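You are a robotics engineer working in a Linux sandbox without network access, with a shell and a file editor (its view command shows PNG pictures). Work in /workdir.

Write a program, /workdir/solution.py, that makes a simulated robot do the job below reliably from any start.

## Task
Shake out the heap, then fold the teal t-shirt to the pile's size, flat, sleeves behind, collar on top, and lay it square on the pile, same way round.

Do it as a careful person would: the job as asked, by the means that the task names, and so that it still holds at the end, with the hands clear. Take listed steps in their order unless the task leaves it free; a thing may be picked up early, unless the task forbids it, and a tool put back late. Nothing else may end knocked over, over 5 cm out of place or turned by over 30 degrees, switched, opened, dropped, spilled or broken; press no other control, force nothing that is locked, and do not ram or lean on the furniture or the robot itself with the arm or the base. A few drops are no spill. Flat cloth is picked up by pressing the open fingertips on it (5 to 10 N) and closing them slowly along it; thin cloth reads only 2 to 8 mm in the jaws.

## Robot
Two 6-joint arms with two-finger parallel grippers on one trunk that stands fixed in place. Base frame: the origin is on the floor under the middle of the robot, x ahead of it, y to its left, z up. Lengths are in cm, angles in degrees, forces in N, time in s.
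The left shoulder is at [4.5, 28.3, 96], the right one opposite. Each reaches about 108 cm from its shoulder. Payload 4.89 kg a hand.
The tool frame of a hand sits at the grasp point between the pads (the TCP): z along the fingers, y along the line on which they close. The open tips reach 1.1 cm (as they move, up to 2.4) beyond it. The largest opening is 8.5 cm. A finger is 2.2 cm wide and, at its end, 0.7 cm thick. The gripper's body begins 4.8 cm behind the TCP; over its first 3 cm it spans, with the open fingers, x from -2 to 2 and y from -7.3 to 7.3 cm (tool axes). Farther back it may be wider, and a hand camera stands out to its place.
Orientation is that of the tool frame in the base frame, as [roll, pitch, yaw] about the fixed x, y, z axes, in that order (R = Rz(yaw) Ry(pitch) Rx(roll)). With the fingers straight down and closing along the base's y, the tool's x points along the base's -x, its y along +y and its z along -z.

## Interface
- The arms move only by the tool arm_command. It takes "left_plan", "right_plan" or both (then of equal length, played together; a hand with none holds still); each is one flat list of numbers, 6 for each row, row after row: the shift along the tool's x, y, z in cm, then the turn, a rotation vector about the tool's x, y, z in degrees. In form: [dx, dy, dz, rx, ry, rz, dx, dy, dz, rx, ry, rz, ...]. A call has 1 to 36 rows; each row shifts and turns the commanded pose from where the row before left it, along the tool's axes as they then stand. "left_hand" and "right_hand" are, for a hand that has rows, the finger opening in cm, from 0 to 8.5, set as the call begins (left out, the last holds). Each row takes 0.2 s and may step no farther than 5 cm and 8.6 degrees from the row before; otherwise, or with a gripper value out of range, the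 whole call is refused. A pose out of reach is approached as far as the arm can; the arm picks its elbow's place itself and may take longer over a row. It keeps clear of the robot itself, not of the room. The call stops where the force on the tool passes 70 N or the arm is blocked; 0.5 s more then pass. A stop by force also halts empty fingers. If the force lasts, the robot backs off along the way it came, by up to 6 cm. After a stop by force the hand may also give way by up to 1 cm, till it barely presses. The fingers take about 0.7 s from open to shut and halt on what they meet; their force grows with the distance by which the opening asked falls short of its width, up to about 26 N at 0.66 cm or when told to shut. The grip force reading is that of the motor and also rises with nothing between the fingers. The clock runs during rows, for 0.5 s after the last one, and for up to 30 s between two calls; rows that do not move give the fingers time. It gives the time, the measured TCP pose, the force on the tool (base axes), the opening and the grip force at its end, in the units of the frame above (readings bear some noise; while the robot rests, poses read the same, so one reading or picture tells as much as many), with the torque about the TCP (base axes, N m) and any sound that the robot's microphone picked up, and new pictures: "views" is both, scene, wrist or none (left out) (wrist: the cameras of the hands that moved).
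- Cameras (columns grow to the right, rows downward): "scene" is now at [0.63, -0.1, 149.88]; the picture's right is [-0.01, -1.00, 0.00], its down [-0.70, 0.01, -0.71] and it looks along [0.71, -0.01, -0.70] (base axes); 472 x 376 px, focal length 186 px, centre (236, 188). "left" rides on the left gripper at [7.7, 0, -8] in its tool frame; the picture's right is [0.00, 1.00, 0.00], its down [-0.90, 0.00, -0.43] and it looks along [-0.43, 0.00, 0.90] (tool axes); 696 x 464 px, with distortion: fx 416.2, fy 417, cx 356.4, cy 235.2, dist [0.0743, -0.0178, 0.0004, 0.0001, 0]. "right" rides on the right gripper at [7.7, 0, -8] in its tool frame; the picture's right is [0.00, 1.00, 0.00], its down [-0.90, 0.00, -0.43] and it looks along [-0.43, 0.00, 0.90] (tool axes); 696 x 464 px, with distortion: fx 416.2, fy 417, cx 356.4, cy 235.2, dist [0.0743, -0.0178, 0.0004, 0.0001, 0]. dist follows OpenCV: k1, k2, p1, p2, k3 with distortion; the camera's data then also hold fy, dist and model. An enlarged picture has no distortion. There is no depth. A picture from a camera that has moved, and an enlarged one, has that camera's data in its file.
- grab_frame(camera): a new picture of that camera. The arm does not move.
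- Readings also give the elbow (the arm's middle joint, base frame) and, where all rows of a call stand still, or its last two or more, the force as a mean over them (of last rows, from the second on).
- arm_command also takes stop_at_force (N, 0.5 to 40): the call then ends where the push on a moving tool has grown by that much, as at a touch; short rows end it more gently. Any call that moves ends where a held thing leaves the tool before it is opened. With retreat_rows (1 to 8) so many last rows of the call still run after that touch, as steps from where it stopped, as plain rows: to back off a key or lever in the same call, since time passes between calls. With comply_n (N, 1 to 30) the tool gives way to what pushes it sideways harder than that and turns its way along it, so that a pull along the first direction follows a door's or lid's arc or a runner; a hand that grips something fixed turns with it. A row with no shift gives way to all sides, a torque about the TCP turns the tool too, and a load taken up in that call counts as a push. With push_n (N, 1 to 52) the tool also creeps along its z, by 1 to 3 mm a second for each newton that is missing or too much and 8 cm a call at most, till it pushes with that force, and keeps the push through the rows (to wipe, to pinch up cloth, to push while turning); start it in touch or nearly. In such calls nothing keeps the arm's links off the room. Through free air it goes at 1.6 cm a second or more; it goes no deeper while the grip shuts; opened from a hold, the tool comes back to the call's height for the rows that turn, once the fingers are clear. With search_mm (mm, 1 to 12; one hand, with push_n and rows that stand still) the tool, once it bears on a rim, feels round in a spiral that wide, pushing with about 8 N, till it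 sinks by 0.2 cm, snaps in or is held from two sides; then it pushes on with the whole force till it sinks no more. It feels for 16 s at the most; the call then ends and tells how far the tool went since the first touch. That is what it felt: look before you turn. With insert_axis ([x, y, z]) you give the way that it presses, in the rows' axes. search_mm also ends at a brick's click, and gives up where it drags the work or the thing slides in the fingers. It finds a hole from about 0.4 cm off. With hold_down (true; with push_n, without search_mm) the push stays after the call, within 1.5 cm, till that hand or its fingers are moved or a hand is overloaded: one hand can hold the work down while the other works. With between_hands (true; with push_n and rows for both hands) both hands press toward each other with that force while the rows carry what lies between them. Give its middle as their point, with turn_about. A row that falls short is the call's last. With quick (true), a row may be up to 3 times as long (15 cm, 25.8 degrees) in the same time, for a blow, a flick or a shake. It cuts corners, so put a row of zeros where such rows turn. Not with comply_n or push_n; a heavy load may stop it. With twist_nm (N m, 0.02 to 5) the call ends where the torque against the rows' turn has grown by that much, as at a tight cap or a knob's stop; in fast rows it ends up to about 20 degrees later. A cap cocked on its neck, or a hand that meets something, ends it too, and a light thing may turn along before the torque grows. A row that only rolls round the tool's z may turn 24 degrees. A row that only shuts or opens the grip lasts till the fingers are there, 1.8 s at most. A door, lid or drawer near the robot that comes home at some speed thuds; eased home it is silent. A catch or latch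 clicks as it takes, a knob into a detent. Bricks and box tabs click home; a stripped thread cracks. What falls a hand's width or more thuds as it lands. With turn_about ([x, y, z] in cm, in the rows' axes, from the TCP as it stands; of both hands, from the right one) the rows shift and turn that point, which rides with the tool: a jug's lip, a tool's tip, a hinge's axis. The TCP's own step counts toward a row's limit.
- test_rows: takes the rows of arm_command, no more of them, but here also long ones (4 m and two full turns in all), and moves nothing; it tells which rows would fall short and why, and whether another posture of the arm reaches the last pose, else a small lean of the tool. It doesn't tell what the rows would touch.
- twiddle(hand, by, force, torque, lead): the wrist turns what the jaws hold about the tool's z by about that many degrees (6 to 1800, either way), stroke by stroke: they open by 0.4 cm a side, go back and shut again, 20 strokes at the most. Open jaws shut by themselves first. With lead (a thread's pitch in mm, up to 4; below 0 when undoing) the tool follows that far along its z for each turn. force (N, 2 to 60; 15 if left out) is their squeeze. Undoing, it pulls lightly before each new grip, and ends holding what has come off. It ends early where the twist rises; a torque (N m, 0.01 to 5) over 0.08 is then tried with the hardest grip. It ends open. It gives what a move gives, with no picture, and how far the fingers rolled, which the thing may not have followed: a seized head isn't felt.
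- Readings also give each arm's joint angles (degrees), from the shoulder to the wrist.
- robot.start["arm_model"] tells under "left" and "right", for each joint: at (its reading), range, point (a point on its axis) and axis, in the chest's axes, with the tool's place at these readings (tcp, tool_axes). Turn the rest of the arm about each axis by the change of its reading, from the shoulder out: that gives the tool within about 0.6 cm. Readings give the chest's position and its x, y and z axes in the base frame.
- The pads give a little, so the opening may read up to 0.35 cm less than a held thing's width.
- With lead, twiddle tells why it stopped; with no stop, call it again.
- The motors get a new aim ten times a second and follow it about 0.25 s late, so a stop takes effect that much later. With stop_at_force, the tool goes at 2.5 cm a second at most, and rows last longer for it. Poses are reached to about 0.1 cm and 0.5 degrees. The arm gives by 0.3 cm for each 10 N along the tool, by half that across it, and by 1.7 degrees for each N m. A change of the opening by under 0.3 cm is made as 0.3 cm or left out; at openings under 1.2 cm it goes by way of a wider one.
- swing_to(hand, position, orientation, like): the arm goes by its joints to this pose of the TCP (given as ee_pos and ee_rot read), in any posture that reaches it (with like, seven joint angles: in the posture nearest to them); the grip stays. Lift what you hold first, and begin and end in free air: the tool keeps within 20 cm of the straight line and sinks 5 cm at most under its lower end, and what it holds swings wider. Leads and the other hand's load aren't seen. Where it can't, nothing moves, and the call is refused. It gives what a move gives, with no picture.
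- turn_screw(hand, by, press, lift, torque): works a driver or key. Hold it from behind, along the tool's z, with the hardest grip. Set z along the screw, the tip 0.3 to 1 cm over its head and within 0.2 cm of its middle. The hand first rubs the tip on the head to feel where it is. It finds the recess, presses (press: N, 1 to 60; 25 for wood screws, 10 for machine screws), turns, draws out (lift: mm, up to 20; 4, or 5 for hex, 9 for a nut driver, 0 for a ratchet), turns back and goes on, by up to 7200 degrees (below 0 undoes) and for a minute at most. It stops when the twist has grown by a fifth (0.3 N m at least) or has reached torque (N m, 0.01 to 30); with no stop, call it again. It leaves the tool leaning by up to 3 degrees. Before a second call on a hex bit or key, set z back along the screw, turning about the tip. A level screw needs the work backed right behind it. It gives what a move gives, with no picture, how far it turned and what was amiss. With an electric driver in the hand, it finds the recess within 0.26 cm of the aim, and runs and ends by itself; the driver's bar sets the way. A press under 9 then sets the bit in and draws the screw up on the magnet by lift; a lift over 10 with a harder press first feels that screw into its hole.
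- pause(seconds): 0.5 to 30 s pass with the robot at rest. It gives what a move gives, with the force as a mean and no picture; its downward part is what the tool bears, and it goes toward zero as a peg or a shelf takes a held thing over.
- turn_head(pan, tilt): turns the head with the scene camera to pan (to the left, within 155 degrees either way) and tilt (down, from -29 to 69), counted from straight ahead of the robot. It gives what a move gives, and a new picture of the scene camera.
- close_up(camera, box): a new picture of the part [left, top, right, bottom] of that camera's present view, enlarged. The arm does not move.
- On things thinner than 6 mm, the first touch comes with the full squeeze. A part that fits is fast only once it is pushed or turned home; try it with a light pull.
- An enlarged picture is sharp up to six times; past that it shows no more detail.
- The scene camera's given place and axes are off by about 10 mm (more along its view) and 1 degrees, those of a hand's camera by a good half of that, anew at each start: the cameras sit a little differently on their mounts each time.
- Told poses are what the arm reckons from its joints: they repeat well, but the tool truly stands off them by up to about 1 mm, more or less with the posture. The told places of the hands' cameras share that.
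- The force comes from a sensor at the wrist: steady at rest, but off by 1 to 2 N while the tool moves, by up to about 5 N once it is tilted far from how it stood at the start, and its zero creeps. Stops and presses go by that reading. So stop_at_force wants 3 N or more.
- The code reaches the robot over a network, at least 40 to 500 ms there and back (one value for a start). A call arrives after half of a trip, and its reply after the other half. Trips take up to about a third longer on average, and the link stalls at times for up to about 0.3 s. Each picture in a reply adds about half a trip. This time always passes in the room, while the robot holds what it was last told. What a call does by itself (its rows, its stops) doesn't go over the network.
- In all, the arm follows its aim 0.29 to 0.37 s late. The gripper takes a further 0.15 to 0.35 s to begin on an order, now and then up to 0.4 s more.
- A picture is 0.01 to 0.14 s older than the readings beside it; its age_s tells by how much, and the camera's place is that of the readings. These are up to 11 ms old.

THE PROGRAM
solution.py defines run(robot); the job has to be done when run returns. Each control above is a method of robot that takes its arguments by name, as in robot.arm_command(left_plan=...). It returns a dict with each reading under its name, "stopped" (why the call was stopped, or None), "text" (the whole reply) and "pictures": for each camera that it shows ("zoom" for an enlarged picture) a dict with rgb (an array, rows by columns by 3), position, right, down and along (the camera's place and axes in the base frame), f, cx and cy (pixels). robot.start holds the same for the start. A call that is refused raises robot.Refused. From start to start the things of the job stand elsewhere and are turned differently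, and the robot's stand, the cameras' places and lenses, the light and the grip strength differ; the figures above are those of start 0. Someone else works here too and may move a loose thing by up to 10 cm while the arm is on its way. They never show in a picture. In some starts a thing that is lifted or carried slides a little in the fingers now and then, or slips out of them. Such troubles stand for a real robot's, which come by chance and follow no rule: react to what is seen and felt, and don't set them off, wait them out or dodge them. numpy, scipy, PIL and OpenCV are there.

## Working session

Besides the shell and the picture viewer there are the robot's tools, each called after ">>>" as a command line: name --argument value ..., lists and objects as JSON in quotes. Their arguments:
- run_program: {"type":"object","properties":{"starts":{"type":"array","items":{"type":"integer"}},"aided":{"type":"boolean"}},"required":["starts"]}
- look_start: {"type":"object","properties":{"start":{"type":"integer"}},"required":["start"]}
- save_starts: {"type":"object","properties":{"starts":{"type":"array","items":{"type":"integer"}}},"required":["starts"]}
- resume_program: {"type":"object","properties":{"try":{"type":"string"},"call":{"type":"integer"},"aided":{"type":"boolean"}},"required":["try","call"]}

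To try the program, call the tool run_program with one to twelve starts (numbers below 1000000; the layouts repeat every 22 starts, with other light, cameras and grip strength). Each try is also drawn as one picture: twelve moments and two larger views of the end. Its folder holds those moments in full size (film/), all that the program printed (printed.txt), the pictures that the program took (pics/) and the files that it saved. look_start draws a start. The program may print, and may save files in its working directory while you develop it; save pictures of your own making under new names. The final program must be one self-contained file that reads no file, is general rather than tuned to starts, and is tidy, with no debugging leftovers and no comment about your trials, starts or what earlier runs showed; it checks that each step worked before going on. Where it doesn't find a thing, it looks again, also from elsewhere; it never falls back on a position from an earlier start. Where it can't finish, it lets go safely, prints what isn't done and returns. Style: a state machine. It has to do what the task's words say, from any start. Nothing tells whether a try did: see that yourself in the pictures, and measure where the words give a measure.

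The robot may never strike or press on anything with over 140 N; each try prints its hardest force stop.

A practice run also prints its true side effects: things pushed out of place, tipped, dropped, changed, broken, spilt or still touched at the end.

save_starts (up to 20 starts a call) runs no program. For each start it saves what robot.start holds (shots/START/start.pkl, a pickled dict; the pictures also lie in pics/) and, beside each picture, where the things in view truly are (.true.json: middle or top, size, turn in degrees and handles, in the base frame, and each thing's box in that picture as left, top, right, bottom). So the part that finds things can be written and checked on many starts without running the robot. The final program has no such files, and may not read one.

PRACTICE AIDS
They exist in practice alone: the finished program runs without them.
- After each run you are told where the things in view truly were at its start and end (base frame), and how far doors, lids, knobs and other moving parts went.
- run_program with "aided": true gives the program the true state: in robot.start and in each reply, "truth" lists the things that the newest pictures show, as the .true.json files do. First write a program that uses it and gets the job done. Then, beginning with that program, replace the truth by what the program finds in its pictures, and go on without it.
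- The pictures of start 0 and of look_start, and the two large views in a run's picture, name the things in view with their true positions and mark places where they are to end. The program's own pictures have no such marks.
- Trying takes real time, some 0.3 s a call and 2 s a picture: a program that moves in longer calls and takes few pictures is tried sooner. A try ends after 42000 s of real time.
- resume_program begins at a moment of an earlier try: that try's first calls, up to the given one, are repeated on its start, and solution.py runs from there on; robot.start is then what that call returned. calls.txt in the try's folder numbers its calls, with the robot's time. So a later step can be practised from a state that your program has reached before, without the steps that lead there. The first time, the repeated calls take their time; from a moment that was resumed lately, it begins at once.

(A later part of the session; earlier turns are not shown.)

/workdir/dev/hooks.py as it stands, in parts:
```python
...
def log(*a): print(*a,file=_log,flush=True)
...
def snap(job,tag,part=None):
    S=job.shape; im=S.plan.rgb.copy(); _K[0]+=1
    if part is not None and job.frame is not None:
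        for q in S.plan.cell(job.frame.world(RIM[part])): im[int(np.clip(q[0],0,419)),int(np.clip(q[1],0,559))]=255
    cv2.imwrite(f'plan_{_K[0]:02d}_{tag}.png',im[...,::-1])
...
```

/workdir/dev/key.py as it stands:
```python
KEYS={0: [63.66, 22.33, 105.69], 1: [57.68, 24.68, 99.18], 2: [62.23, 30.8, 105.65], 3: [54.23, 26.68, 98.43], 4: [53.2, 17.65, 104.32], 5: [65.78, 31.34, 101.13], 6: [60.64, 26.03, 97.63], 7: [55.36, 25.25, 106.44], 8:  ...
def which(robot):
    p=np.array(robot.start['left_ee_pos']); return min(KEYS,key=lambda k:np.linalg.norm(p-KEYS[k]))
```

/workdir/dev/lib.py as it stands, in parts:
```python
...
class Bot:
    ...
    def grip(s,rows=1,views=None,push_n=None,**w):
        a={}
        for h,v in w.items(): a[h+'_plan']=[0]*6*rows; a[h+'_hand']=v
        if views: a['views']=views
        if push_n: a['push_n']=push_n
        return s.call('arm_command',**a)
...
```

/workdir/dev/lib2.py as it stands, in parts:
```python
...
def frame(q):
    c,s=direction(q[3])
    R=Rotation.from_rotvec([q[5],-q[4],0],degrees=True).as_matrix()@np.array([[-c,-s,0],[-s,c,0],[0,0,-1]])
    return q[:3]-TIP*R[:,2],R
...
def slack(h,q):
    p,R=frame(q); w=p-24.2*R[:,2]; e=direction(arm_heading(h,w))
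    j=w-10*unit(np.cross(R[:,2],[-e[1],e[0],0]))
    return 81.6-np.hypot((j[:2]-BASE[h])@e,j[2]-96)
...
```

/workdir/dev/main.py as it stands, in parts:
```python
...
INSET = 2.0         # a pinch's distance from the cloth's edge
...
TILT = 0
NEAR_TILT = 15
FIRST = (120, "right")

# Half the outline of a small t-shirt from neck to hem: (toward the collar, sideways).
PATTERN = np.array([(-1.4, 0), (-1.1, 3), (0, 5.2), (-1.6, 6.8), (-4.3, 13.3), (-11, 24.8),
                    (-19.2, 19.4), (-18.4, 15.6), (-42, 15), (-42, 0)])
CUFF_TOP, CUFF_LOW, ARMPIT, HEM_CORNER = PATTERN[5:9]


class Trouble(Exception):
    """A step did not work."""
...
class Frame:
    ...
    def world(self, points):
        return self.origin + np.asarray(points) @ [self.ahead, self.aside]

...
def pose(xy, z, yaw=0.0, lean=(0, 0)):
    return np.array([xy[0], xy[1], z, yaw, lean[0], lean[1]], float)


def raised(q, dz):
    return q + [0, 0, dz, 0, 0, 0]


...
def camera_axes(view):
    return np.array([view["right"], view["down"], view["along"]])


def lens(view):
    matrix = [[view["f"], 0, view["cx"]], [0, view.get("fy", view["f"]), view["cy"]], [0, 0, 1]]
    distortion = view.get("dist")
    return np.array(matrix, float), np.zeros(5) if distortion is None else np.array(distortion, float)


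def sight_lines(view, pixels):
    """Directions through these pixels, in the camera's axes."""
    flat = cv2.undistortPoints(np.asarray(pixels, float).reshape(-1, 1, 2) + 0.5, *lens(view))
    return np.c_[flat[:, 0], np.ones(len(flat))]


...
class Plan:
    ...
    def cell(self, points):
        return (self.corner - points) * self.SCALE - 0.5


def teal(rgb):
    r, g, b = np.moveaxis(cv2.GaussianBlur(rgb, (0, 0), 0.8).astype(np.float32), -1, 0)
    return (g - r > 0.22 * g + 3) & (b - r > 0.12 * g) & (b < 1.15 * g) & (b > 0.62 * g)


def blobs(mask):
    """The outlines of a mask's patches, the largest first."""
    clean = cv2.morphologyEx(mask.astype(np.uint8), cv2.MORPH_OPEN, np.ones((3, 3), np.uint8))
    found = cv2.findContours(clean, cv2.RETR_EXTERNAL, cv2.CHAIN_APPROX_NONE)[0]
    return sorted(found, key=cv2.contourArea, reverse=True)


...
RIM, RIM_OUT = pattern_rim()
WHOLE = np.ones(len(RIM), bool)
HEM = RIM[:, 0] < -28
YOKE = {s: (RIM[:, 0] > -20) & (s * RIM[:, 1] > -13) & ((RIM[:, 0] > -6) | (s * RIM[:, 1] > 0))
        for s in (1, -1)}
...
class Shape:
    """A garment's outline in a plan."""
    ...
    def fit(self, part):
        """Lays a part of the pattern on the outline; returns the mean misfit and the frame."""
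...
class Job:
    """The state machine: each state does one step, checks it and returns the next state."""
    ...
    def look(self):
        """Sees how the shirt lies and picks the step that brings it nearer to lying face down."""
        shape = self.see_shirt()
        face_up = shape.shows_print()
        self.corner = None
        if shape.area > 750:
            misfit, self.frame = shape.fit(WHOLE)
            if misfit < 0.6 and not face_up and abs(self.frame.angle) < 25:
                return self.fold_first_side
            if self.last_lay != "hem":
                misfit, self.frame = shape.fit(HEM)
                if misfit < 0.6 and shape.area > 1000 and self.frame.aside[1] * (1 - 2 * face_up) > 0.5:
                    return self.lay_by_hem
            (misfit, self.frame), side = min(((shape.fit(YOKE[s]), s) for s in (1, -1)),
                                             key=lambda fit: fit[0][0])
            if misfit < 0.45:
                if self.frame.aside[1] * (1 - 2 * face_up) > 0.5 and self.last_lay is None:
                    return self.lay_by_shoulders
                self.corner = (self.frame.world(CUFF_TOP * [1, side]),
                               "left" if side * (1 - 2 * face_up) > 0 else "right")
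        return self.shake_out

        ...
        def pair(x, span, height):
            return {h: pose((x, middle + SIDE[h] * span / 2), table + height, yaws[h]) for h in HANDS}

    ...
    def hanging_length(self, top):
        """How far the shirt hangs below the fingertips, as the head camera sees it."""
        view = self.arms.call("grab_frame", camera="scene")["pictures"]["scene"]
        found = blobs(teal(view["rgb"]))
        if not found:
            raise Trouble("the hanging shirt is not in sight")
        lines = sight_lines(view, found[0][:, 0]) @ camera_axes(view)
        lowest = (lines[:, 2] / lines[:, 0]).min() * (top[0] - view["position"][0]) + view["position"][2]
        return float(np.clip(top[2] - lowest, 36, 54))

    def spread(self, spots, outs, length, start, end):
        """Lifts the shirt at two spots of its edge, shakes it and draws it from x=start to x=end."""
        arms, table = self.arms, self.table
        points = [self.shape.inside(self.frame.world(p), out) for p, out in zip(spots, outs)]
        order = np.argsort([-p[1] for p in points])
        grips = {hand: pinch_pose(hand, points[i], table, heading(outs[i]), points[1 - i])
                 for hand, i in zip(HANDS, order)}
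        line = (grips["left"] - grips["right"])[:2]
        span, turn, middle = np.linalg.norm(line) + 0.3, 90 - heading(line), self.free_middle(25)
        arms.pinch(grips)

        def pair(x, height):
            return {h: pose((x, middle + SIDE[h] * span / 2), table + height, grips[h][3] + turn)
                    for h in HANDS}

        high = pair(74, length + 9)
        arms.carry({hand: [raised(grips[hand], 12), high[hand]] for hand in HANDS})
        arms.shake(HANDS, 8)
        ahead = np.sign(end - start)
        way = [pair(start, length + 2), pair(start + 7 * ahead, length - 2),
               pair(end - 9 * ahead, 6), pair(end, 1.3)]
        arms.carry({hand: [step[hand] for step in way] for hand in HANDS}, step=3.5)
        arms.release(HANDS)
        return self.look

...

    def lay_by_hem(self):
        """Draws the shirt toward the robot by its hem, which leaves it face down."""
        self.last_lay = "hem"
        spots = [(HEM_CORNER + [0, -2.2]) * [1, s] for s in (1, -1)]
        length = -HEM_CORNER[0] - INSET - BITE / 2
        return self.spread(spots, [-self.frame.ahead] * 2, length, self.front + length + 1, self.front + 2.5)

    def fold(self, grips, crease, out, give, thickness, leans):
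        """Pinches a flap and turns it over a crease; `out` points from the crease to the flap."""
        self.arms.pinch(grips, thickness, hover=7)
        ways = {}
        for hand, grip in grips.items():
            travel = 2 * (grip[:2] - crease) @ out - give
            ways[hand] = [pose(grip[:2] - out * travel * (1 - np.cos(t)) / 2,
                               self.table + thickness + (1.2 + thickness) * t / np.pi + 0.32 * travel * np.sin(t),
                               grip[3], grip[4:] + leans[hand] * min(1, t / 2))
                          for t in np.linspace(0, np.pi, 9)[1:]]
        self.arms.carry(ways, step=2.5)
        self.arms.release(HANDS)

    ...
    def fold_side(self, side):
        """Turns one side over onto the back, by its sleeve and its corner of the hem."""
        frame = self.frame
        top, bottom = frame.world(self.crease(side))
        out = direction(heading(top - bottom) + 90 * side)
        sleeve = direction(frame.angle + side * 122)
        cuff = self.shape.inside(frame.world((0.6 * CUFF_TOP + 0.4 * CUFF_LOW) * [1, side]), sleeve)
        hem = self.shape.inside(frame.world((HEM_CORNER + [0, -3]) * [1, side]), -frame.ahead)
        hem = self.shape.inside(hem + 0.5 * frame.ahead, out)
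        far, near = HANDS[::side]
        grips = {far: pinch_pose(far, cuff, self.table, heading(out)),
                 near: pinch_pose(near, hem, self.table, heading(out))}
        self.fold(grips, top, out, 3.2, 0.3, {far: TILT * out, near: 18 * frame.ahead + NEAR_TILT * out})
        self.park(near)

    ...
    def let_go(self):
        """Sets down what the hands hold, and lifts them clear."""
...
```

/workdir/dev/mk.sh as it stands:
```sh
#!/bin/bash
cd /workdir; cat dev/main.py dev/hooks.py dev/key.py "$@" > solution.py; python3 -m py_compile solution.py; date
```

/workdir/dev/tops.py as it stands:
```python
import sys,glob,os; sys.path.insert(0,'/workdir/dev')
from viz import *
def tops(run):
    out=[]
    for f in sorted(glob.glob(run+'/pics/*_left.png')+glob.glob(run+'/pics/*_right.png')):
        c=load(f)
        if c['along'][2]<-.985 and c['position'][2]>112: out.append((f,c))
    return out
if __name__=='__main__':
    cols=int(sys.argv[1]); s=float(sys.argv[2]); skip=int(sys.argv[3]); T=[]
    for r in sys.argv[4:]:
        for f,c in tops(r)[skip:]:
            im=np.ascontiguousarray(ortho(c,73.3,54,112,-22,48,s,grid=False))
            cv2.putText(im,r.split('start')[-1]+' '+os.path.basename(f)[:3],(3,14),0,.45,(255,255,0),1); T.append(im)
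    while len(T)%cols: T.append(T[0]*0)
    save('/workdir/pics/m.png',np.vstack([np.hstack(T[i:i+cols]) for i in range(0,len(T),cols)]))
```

View /workdir/pics/m.png

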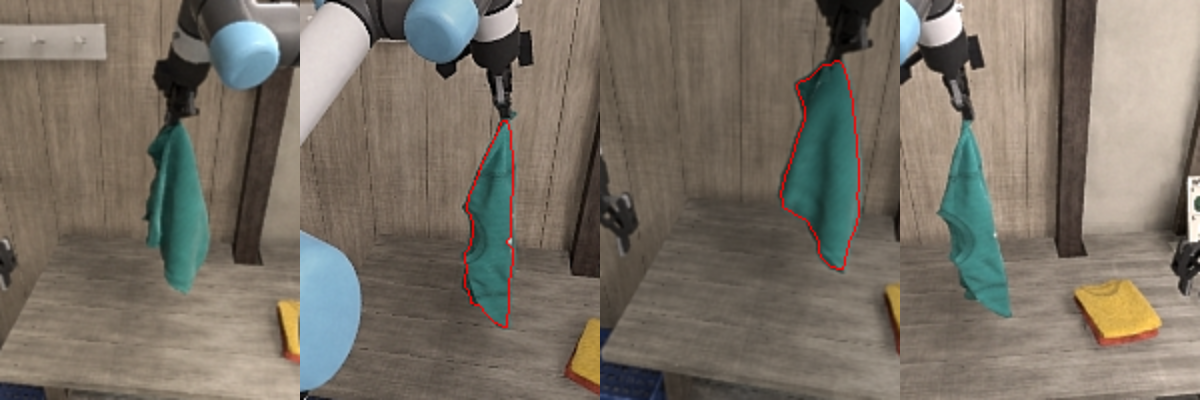

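```bash
cd /workdir; cp dev/main.py dev/main_013.py; python3 - <<'E'
import re
s=open('dev/main.py').read()
def rep(a,b):
    global s
    assert s.count(a)==1,(s.count(a),a)
    s=s.replace(a,b)
rep('''PATTERN = np.array([(-1.4, 0), (-1.1, 3), (0, 5.2), (-1.6, 6.8), (-4.3, 13.3), (-11, 24.8),
                    (-19.2, 19.4), (-18.4, 15.6), (-42, 15), (-42, 0)])''',
'''PATTERN = np.array([(-1.1, 0), (-0.8, 3), (0, 5.2), (-1.5, 6.8), (-4.8, 13.2), (-11.2, 24.8),
                    (-19.2, 19.6), (-18.2, 15.9), (-43.5, 15.3), (-43.5, 0)])''')
rep('FIRST = (120, "right")','FIRST = (-70, "left")\nFINISH = ((9, 6), (0, 1.3))')
rep('HEM = RIM[:, 0] < -28\n','BODY = (RIM[:, 0] < -22) | (abs(RIM[:, 1]) < 12)\n')
rep('''            misfit, self.frame = shape.fit(WHOLE)
            if misfit < 0.6 and not face_up and abs(self.frame.angle) < 25:
                return self.fold_first_side
            if self.last_lay != "hem":
                misfit, self.frame = shape.fit(HEM)
                if misfit < 0.6 and shape.area > 1000 and self.frame.aside[1] * (1 - 2 * face_up) > 0.5:
                    return self.lay_by_hem
''','''            misfit, self.frame = shape.fit(BODY)
            if misfit < 0.9 and shape.area > 1250 and not face_up and abs(self.frame.angle) < 25:
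                return self.fold_first_side
''')
rep('''        found = blobs(teal(view["rgb"]))
        if not found:
            raise Trouble("the hanging shirt is not in sight")
        lines = sight_lines(view, found[0][:, 0]) @ camera_axes(view)
''','''        below = lens(view)[0] @ camera_axes(view) @ (raised(top, -18)[:3] - view["position"])
        found = [blob for blob in blobs(teal(view["rgb"]))
                 if cv2.pointPolygonTest(blob, tuple(below[:2] / below[2]), True) > -12]
        if not found:
            raise Trouble("the hanging shirt is not in sight")
        lines = sight_lines(view, found[0][:, 0]) @ camera_axes(view)
''')
rep('''        way = [pair(start, length + 2), pair(start + 7 * ahead, length - 2),
               pair(end - 9 * ahead, 6), pair(end, 1.3)]''','''        way = [pair(start, length + 2), pair(start + 7 * ahead, length - 2),
               *(pair(end - back, height) for back, height in FINISH)]''')
a=s.index('    def lay_by_hem(self):'); b=s.index('    def fold(self, grips')
s=s[:a]+s[b:]
rep('''    def fold(self, grips, crease, out, give, thickness, leans):''','''    def fold(self, grips, crease, out, give, thickness, leans, slack=0):''')
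rep('''            travel = 2 * (grip[:2] - crease) @ out - give
            ways[hand] = [pose(grip[:2] - out * travel * (1 - np.cos(t)) / 2,''','''            start = grip[:2] + (slack[hand] if slack else 0)
            travel = 2 * (start - crease) @ out - give
            ways[hand] = [pose(start - out * travel * (1 - np.cos(t)) / 2,''')
rep('''        self.fold(grips, top, out, 3.2, 0.3, {far: TILT * out, near: 18 * frame.ahead + NEAR_TILT * out})''',
'''        droop = max(0, (frame.world(CUFF * [1, side]) - INSET * sleeve - cuff) @ out)
        self.fold(grips, top, out, 3.2, 0.3, {far: TILT * out, near: 18 * frame.ahead + NEAR_TILT * out},
                  {far: droop * out, near: 0 * out})''')
rep("frame.world((0.6 * CUFF_TOP + 0.4 * CUFF_LOW) * [1, side])","frame.world(CUFF * [1, side])")
rep("CUFF_TOP, CUFF_LOW, ARMPIT, HEM_CORNER = PATTERN[5:9]\n","CUFF_TOP, CUFF_LOW, ARMPIT, HEM_CORNER = PATTERN[5:9]\nCUFF = 0.6 * CUFF_TOP + 0.4 * CUFF_LOW\n")
open('dev/main.py','w').write(s)
h=open('dev/hooks.py').read().replace(' lay_by_hem','')
open('dev/hooks.py','w').write(h)
E
cat dev/t5.py; cat > dev/t6.py <<'E'
import sys,glob,cv2,numpy as np
sys.path.insert(0,'dev'); import main as M
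class P(M.Plan):
    def __init__(s,f):
        s.rgb=cv2.imread(f)[...,::-1].copy(); s.corner=np.array([88,11])+s.SIZE/2
T=[]
for f in sys.argv[1:]:
    p=P(f); S=M.Shape(p,M.blobs(M.teal(p.rgb))[0]); m,fr=S.fit(M.BODY)
    print(f,round(S.area),round(m,2),fr.origin.round(1),round(fr.angle,1))
    im=cv2.resize(p.rgb[...,::-1],None,fx=2,fy=2)
    for q in p.cell(fr.world(M.RIM)): cv2.circle(im,(int(q[1]*2+1),int(q[0]*2+1)),1,(255,255,255),-1)
    T.append(im[220:740,260:860])
while len(T)%2: T.append(T[0]*0)
cv2.imwrite('pics/m.png',np.vstack([np.hstack(T[i:i+2]) for i in range(0,len(T),2)]))
E
python3 dev/t6.py runs/013_start7/plan_03_look.png runs/013_start4/plan_04_look.png runs/013_start5/plan_03_look.png runs/013_start11/plan_03_look.png
```

```text
import sys,glob,time; sys.path.insert(0,'dev')
from viz import load,save
from tops import tops
from main import *
T=[]
for r in sys.argv[1:]:
    for f,c in tops(r)[1:]:
        S=find_shirt(c,73.4)
        if not S: continue
        t=time.time(); F=[S.fit(p) for p in (WHOLE,HEM,YOKE[1],YOKE[-1])]
        im=S.plan.rgb.copy()
        for (m,fr),p,col in zip(F,(WHOLE,HEM,YOKE[1],YOKE[-1]),((255,255,255),(255,0,0),(255,255,0),(255,0,255))):
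            if m<.75:
                for q in S.plan.cell(fr.world(RIM[p])): cv2.circle(im,(int(q[1]),int(q[0])),1,col,-1)
        im=np.ascontiguousarray(im[110:385,120:440]); im=cv2.resize(im,None,fx=.8,fy=.8,interpolation=cv2.INTER_AREA)
        cv2.putText(im,f"{r[5:8]} {r.split('start')[1]} {f[-12:-9]} a{S.area:.0f} p{int(S.shows_print())}",(2,12),0,.42,(255,255,0),1)
        cv2.putText(im,' '.join(f'{m:.2f}' for m,_ in F),(2,26),0,.42,(255,255,0),1); T.append(im)
print(time.time()-t)
while len(T)%6: T.append(T[0]*0)
save('pics/m.png',np.vstack([np.hstack(T[i:i+6]) for i in range(0,len(T),6)]))
runs/013_start7/plan_03_look.png 1413 0.27 [103.2  12.4] 1.5
runs/013_start4/plan_04_look.png 1415 0.33 [103.2  12.8] 0.8
runs/013_start5/plan_03_look.png 1430 0.42 [104.1   6.1] 1.0
runs/013_start11/plan_03_look.png 1398 0.75 [102.5   3.2] 0.7
```

View /workdir/pics/m.png

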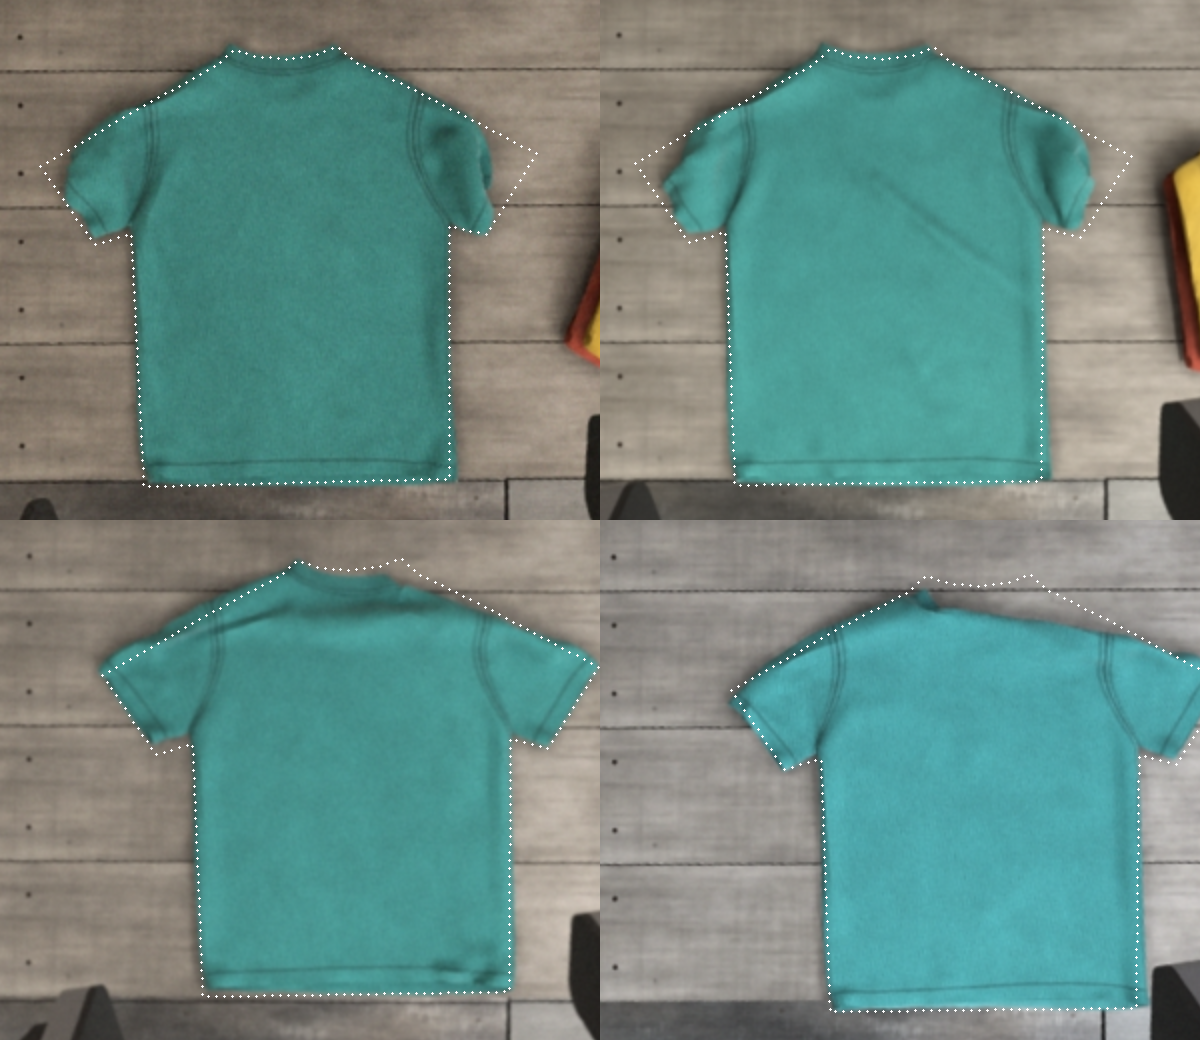

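```bash
cd /workdir; cat > dev/v2.py <<'E'
def run(robot):
    global SHOULDER_GRIP,TILT,NEAR_TILT,FINISH
    k=which(robot); i=k-10
    SHOULDER_GRIP=(15.5,16.5,17.5)[i%3]
    FINISH=(((4.5,10),(4.5,1.5),(0,1.3)),((4.7,11),(8,1.5),(0,1.3)))[(i//3)%2]
    TILT,NEAR_TILT=((0,10),(15,30))[i//6]
    log('VARIANT',SHOULDER_GRIP,FINISH,TILT,NEAR_TILT)
    job=Job(robot); state=job.survey
    nxt=dict(fold_first_side=job.fold_second_side,fold_second_side=job.fold_hem_up,fold_hem_up=job.lay_on_pile)
    while state and (job.arms.last['t']<170 or state.__name__.startswith(('fold','lay_on','insp','look')) and job.arms.last['t']<300):
        try: state=state()
        except Trouble as e:
            if 'did not fold' in str(e) or "pile's size" in str(e):
                state=nxt[state.__name__]; continue
            if state.__name__ in nxt or state.__name__=='lay_on_pile': break
            try: job.let_go()
            except Trouble: return
            state=job.look
    snap(job,'end')
E
dev/mk.sh dev/v2.py
```

```text
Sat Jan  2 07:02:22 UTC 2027
```

>>> run_program --starts '[10,11,12,13,14,15,16,17,18,19,20,21]' --aided true

```text
start 10: the program ran to its end; ended at 265 s after 141 calls; force stops 0; side effects: none; picture: runs/014_start10/film.png
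truly, at the start (base frame, cm): small teal t-shirt middle [73.5, 2.5, 76.2], its own corners (two of the hem, then the upper outer ends) [[67.3, 2.1, 73.1], [70.9, 1.6, 73.2], [76.9, -6.7, 73.1], [68.4, 10.0, 73.1]], the middle of its top edge [83.2, 0.8, 73.2], 21% lying open; folded small t-shirt middle [82.4, -38.3, 76.1], turned -94.0 degrees; folded small t-shirt middle [82.3, -38.4, 74.0], turned -97.0 degrees
truly, at the end (base frame, cm): small teal t-shirt middle [91.0, -37.4, 78.0], its own corners (two of the hem, then the upper outer ends) [[88.7, -32.1, 77.4], [91.4, -37.9, 77.3], [93.8, -38.4, 74.5], [95.4, -29.0, 73.8]], the middle of its top edge [101.4, -40.1, 73.2], 28% lying open; folded small t-shirt middle [82.4, -38.3, 76.1], turned -94.0 degrees; folded small t-shirt middle [82.3, -38.4, 74.0], turned -97.0 degrees

start 11: the program ran to its end; ended at 216 s after 112 calls; force stops 0; side effects: none; picture: runs/014_start11/film.png
truly, at the start (base frame, cm): small teal t-shirt middle [73.5, 2.5, 76.2], its own corners (two of the hem, then the upper outer ends) [[67.4, 2.1, 73.1], [70.9, 1.5, 73.2], [76.9, -6.7, 73.1], [68.4, 10.0, 73.1]], the middle of its top edge [83.2, 0.7, 73.2], 21% lying open; folded small t-shirt middle [83.0, -40.9, 76.1], turned -98.0 degrees; folded small t-shirt middle [82.8, -41.1, 74.0], turned -101.0 degrees
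truly, at the end (base frame, cm): small teal t-shirt middle [91.1, -40.6, 78.2], its own corners (two of the hem, then the upper outer ends) [[93.0, -31.9, 74.8], [90.3, -41.7, 77.5], [94.8, -47.1, 73.1], [96.4, -37.9, 73.2]], the middle of its top edge [100.1, -38.3, 73.4], 26% lying open; folded small t-shirt middle [83.0, -40.9, 76.1], turned -98.0 degrees; folded small t-shirt middle [82.8, -41.1, 74.0], turned -101.0 degrees

start 12: the program ran to its end; ended at 257 s after 137 calls; force stops 0; side effects: child tee is still touched; picture: runs/014_start12/film.png
truly, at the start (base frame, cm): small teal t-shirt middle [73.5, 2.5, 76.2], its own corners (two of the hem, then the upper outer ends) [[67.4, 2.1, 73.1], [70.9, 1.5, 73.2], [76.9, -6.7, 73.1], [68.4, 10.0, 73.1]], the middle of its top edge [83.2, 0.7, 73.2], 21% lying open; folded small t-shirt middle [79.3, -34.2, 76.1], turned -100.0 degrees; folded small t-shirt middle [79.1, -34.3, 74.0], turned -103.0 degrees
truly, at the end (base frame, cm): small teal t-shirt middle [89.2, 3.2, 74.3], its own corners (two of the hem, then the upper outer ends) [[97.2, 2.6, 74.7], [96.0, 5.6, 75.2], [93.2, 0.1, 74.9], [94.0, 0.1, 73.8]], the middle of its top edge [101.4, 2.3, 73.2], 29% lying open; folded small t-shirt middle [79.1, -34.3, 74.0], turned -103.0 degrees; folded small t-shirt middle [79.3, -34.2, 76.1], turned -100.0 degrees

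start 13: the program ran to its end; ended at 234 s after 139 calls; force stops 0; side effects: none; picture: runs/014_start13/film.png
truly, at the start (base frame, cm): small teal t-shirt middle [73.5, 2.5, 76.2], its own corners (two of the hem, then the upper outer ends) [[67.3, 2.1, 73.1], [70.9, 1.6, 73.2], [76.9, -6.7, 73.1], [68.4, 10.0, 73.1]], the middle of its top edge [83.2, 0.8, 73.2], 21% lying open; folded small t-shirt middle [78.5, -32.3, 76.1], turned -75.0 degrees; folded small t-shirt middle [78.4, -31.4, 74.0], turned -78.0 degrees
truly, at the end (base frame, cm): small teal t-shirt middle [83.5, -29.7, 78.1], its own corners (two of the hem, then the upper outer ends) [[84.4, -20.7, 77.2], [87.6, -32.7, 77.3], [89.8, -29.8, 73.1], [87.5, -21.9, 73.1]], the middle of its top edge [92.8, -31.7, 73.2], 28% lying open; folded small t-shirt middle [78.5, -32.3, 76.1], turned -75.0 degrees; folded small t-shirt middle [78.4, -31.4, 74.0], turned -78.0 degrees

start 14: the program ran to its end; ended at 172 s after 83 calls; force stops 0; side effects: none; picture: runs/014_start14/film.png
truly, at the start (base frame, cm): small teal t-shirt middle [73.5, 2.5, 76.2], its own corners (two of the hem, then the upper outer ends) [[67.4, 2.1, 73.1], [70.9, 1.5, 73.2], [76.9, -6.7, 73.1], [68.4, 10.0, 73.1]], the middle of its top edge [83.2, 0.7, 73.2], 21% lying open; folded small t-shirt middle [90.1, -35.6, 76.1], turned -99.0 degrees; folded small t-shirt middle [90.0, -35.8, 74.0], turned -101.0 degrees; narrow chimney middle [70.0, -70.5, 76.5], turned -90.0 degrees
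truly, at the end (base frame, cm): small teal t-shirt middle [87.5, 0.1, 73.9], its own corners (two of the hem, then the upper outer ends) [[79.7, -12.0, 73.2], [62.0, 8.0, 74.2], [91.1, 24.7, 73.1], [98.2, -18.3, 73.1]], the middle of its top edge [101.4, 3.8, 73.2], 71% lying open

start 15: the program ran to its end; ended at 278 s after 139 calls; force stops 0; side effects: none; picture: runs/014_start15/film.png
truly, at the start (base frame, cm): small teal t-shirt middle [73.5, 2.5, 76.2], its own corners (two of the hem, then the upper outer ends) [[67.4, 2.1, 73.1], [70.9, 1.5, 73.2], [76.9, -6.7, 73.1], [68.4, 10.0, 73.1]], the middle of its top edge [83.2, 0.7, 73.2], 21% lying open; folded small t-shirt middle [83.3, -41.3, 76.1], turned -79.0 degrees; folded small t-shirt middle [83.3, -40.4, 74.0], turned -82.0 degrees
truly, at the end (base frame, cm): small teal t-shirt middle [88.2, -38.2, 78.3], its own corners (two of the hem, then the upper outer ends) [[87.5, -31.4, 77.8], [93.1, -39.5, 77.8], [97.1, -45.3, 73.7], [94.3, -34.1, 74.2]], the middle of its top edge [95.9, -38.8, 73.2], 28% lying open; folded small t-shirt middle [83.3, -41.3, 76.1], turned -79.0 degrees; folded small t-shirt middle [83.3, -40.4, 74.0], turned -82.0 degrees

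start 16: the program ran to its end; ended at 159 s after 93 calls; force stops 0; side effects: child tee is still touched; picture: runs/014_start16/film.png
truly, at the start (base frame, cm): small teal t-shirt middle [73.5, 2.5, 76.2], its own corners (two of the hem, then the upper outer ends) [[67.4, 2.1, 73.1], [70.9, 1.5, 73.2], [76.9, -6.7, 73.1], [68.4, 10.0, 73.1]], the middle of its top edge [83.2, 0.7, 73.2], 21% lying open; folded small t-shirt middle [81.2, -38.3, 76.1], turned -105.0 degrees; folded small t-shirt middle [81.0, -38.0, 74.0], turned -107.0 degrees; narrow chimney middle [70.0, -70.5, 76.5], turned -90.0 degrees
truly, at the end (base frame, cm): small teal t-shirt middle [84.0, 2.6, 73.4], its own corners (two of the hem, then the upper outer ends) [[61.6, -13.0, 73.7], [61.3, 18.1, 74.1], [95.2, 23.2, 73.1], [94.9, -18.0, 74.2]], the middle of its top edge [102.8, 2.8, 73.4], 92% lying open; folded small t-shirt middle [81.0, -38.0, 74.0], turned -107.0 degrees; folded small t-shirt middle [81.2, -38.3, 76.1], turned -105.0 degrees

start 17: the program ran to its end; ended at 180 s after 91 calls; force stops 0; side effects: none; picture: runs/014_start17/film.png
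truly, at the start (base frame, cm): small teal t-shirt middle [73.5, 2.5, 76.2], its own corners (two of the hem, then the upper outer ends) [[67.4, 2.1, 73.1], [70.9, 1.5, 73.2], [76.9, -6.7, 73.1], [68.4, 10.0, 73.1]], the middle of its top edge [83.2, 0.7, 73.2], 21% lying open; folded small t-shirt middle [79.2, -39.8, 76.1], turned -107.0 degrees; folded small t-shirt middle [79.0, -39.4, 74.0], turned -109.0 degrees
truly, at the end (base frame, cm): small teal t-shirt middle [67.8, 6.5, 74.0], its own corners (two of the hem, then the upper outer ends) [[65.4, -19.2, 73.5], [83.4, -7.2, 73.2], [79.9, 21.2, 73.2], [73.9, 10.6, 75.4]], the middle of its top edge [62.7, 22.6, 73.2], 59% lying open

start 18: the program ran to its end; ended at 195 s after 111 calls; force stops 0; side effects: none; picture: runs/014_start18/film.png
truly, at the start (base frame, cm): small teal t-shirt middle [73.5, 2.5, 76.2], its own corners (two of the hem, then the upper outer ends) [[67.4, 2.1, 73.1], [70.9, 1.5, 73.2], [76.9, -6.7, 73.1], [68.4, 10.0, 73.1]], the middle of its top edge [83.2, 0.7, 73.2], 21% lying open; folded small t-shirt middle [86.4, -30.3, 76.1], turned -112.0 degrees; folded small t-shirt middle [86.2, -29.5, 74.0], turned -115.0 degrees
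truly, at the end (base frame, cm): small teal t-shirt middle [91.6, -31.8, 78.2], its own corners (two of the hem, then the upper outer ends) [[93.7, -27.7, 77.6], [92.9, -34.2, 77.3], [98.6, -43.2, 73.4], [100.7, -28.8, 73.1]], the middle of its top edge [95.6, -37.5, 73.2], 28% lying open; folded small t-shirt middle [86.4, -30.3, 76.1], turned -112.0 degrees; folded small t-shirt middle [86.2, -29.5, 74.0], turned -115.0 degrees

start 19: the program ran to its end; ended at 258 s after 138 calls; force stops 0; side effects: none; picture: runs/014_start19/film.png
truly, at the start (base frame, cm): small teal t-shirt middle [73.5, 2.5, 76.2], its own corners (two of the hem, then the upper outer ends) [[67.4, 2.1, 73.1], [70.9, 1.5, 73.2], [76.9, -6.7, 73.1], [68.4, 10.0, 73.1]], the middle of its top edge [83.2, 0.7, 73.2], 21% lying open; folded small t-shirt middle [84.9, -24.6, 76.1], turned -86.0 degrees; folded small t-shirt middle [84.9, -24.1, 74.0], turned -89.0 degrees
truly, at the end (base frame, cm): small teal t-shirt middle [90.1, -23.8, 78.6], its own corners (two of the hem, then the upper outer ends) [[93.4, -19.1, 77.3], [90.3, -24.3, 77.3], [96.6, -22.3, 74.6], [97.3, -22.2, 76.0]], the middle of its top edge [98.5, -24.5, 73.9], 25% lying open; folded small t-shirt middle [84.9, -24.6, 76.1], turned -86.0 degrees; folded small t-shirt middle [84.9, -24.1, 74.0], turned -89.0 degrees

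start 20: the program ran to its end; ended at 226 s after 138 calls; force stops 0; side effects: none; picture: runs/014_start20/film.png
truly, at the start (base frame, cm): small teal t-shirt middle [73.5, 2.5, 76.2], its own corners (two of the hem, then the upper outer ends) [[67.4, 2.1, 73.1], [70.9, 1.5, 73.2], [76.9, -6.7, 73.1], [68.4, 10.0, 73.1]], the middle of its top edge [83.2, 0.7, 73.2], 21% lying open
truly, at the end (base frame, cm): small teal t-shirt middle [97.5, -21.6, 78.1], its own corners (two of the hem, then the upper outer ends) [[95.0, -13.7, 73.1], [99.3, -22.2, 77.3], [105.2, -24.5, 74.1], [100.8, -18.6, 73.3]], the middle of its top edge [105.6, -15.2, 73.2], 24% lying open; folded small t-shirt middle [90.7, -26.9, 76.1], turned -66.0 degrees; folded small t-shirt middle [90.4, -26.8, 74.0], turned -68.0 degrees

start 21: the program ran to its end; ended at 233 s after 114 calls; force stops 0; side effects: none; picture: runs/014_start21/film.png
truly, at the start (base frame, cm): small teal t-shirt middle [73.5, 2.5, 76.2], its own corners (two of the hem, then the upper outer ends) [[67.4, 2.1, 73.1], [70.9, 1.5, 73.2], [76.9, -6.7, 73.1], [68.4, 10.0, 73.1]], the middle of its top edge [83.2, 0.7, 73.2], 21% lying open; folded small t-shirt middle [89.2, -25.5, 76.1], turned -102.0 degrees; folded small t-shirt middle [89.0, -25.4, 74.0], turned -105.0 degrees
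truly, at the end (base frame, cm): small teal t-shirt middle [94.4, -26.1, 78.3], its own corners (two of the hem, then the upper outer ends) [[95.0, -21.7, 77.3], [96.1, -27.8, 77.3], [99.9, -29.9, 73.1], [101.9, -23.1, 73.9]], the middle of its top edge [102.3, -31.2, 74.0], 27% lying open; folded small t-shirt middle [89.2, -25.5, 76.1], turned -103.0 degrees; folded small t-shirt middle [89.0, -25.4, 74.0], turned -105.0 degrees
```

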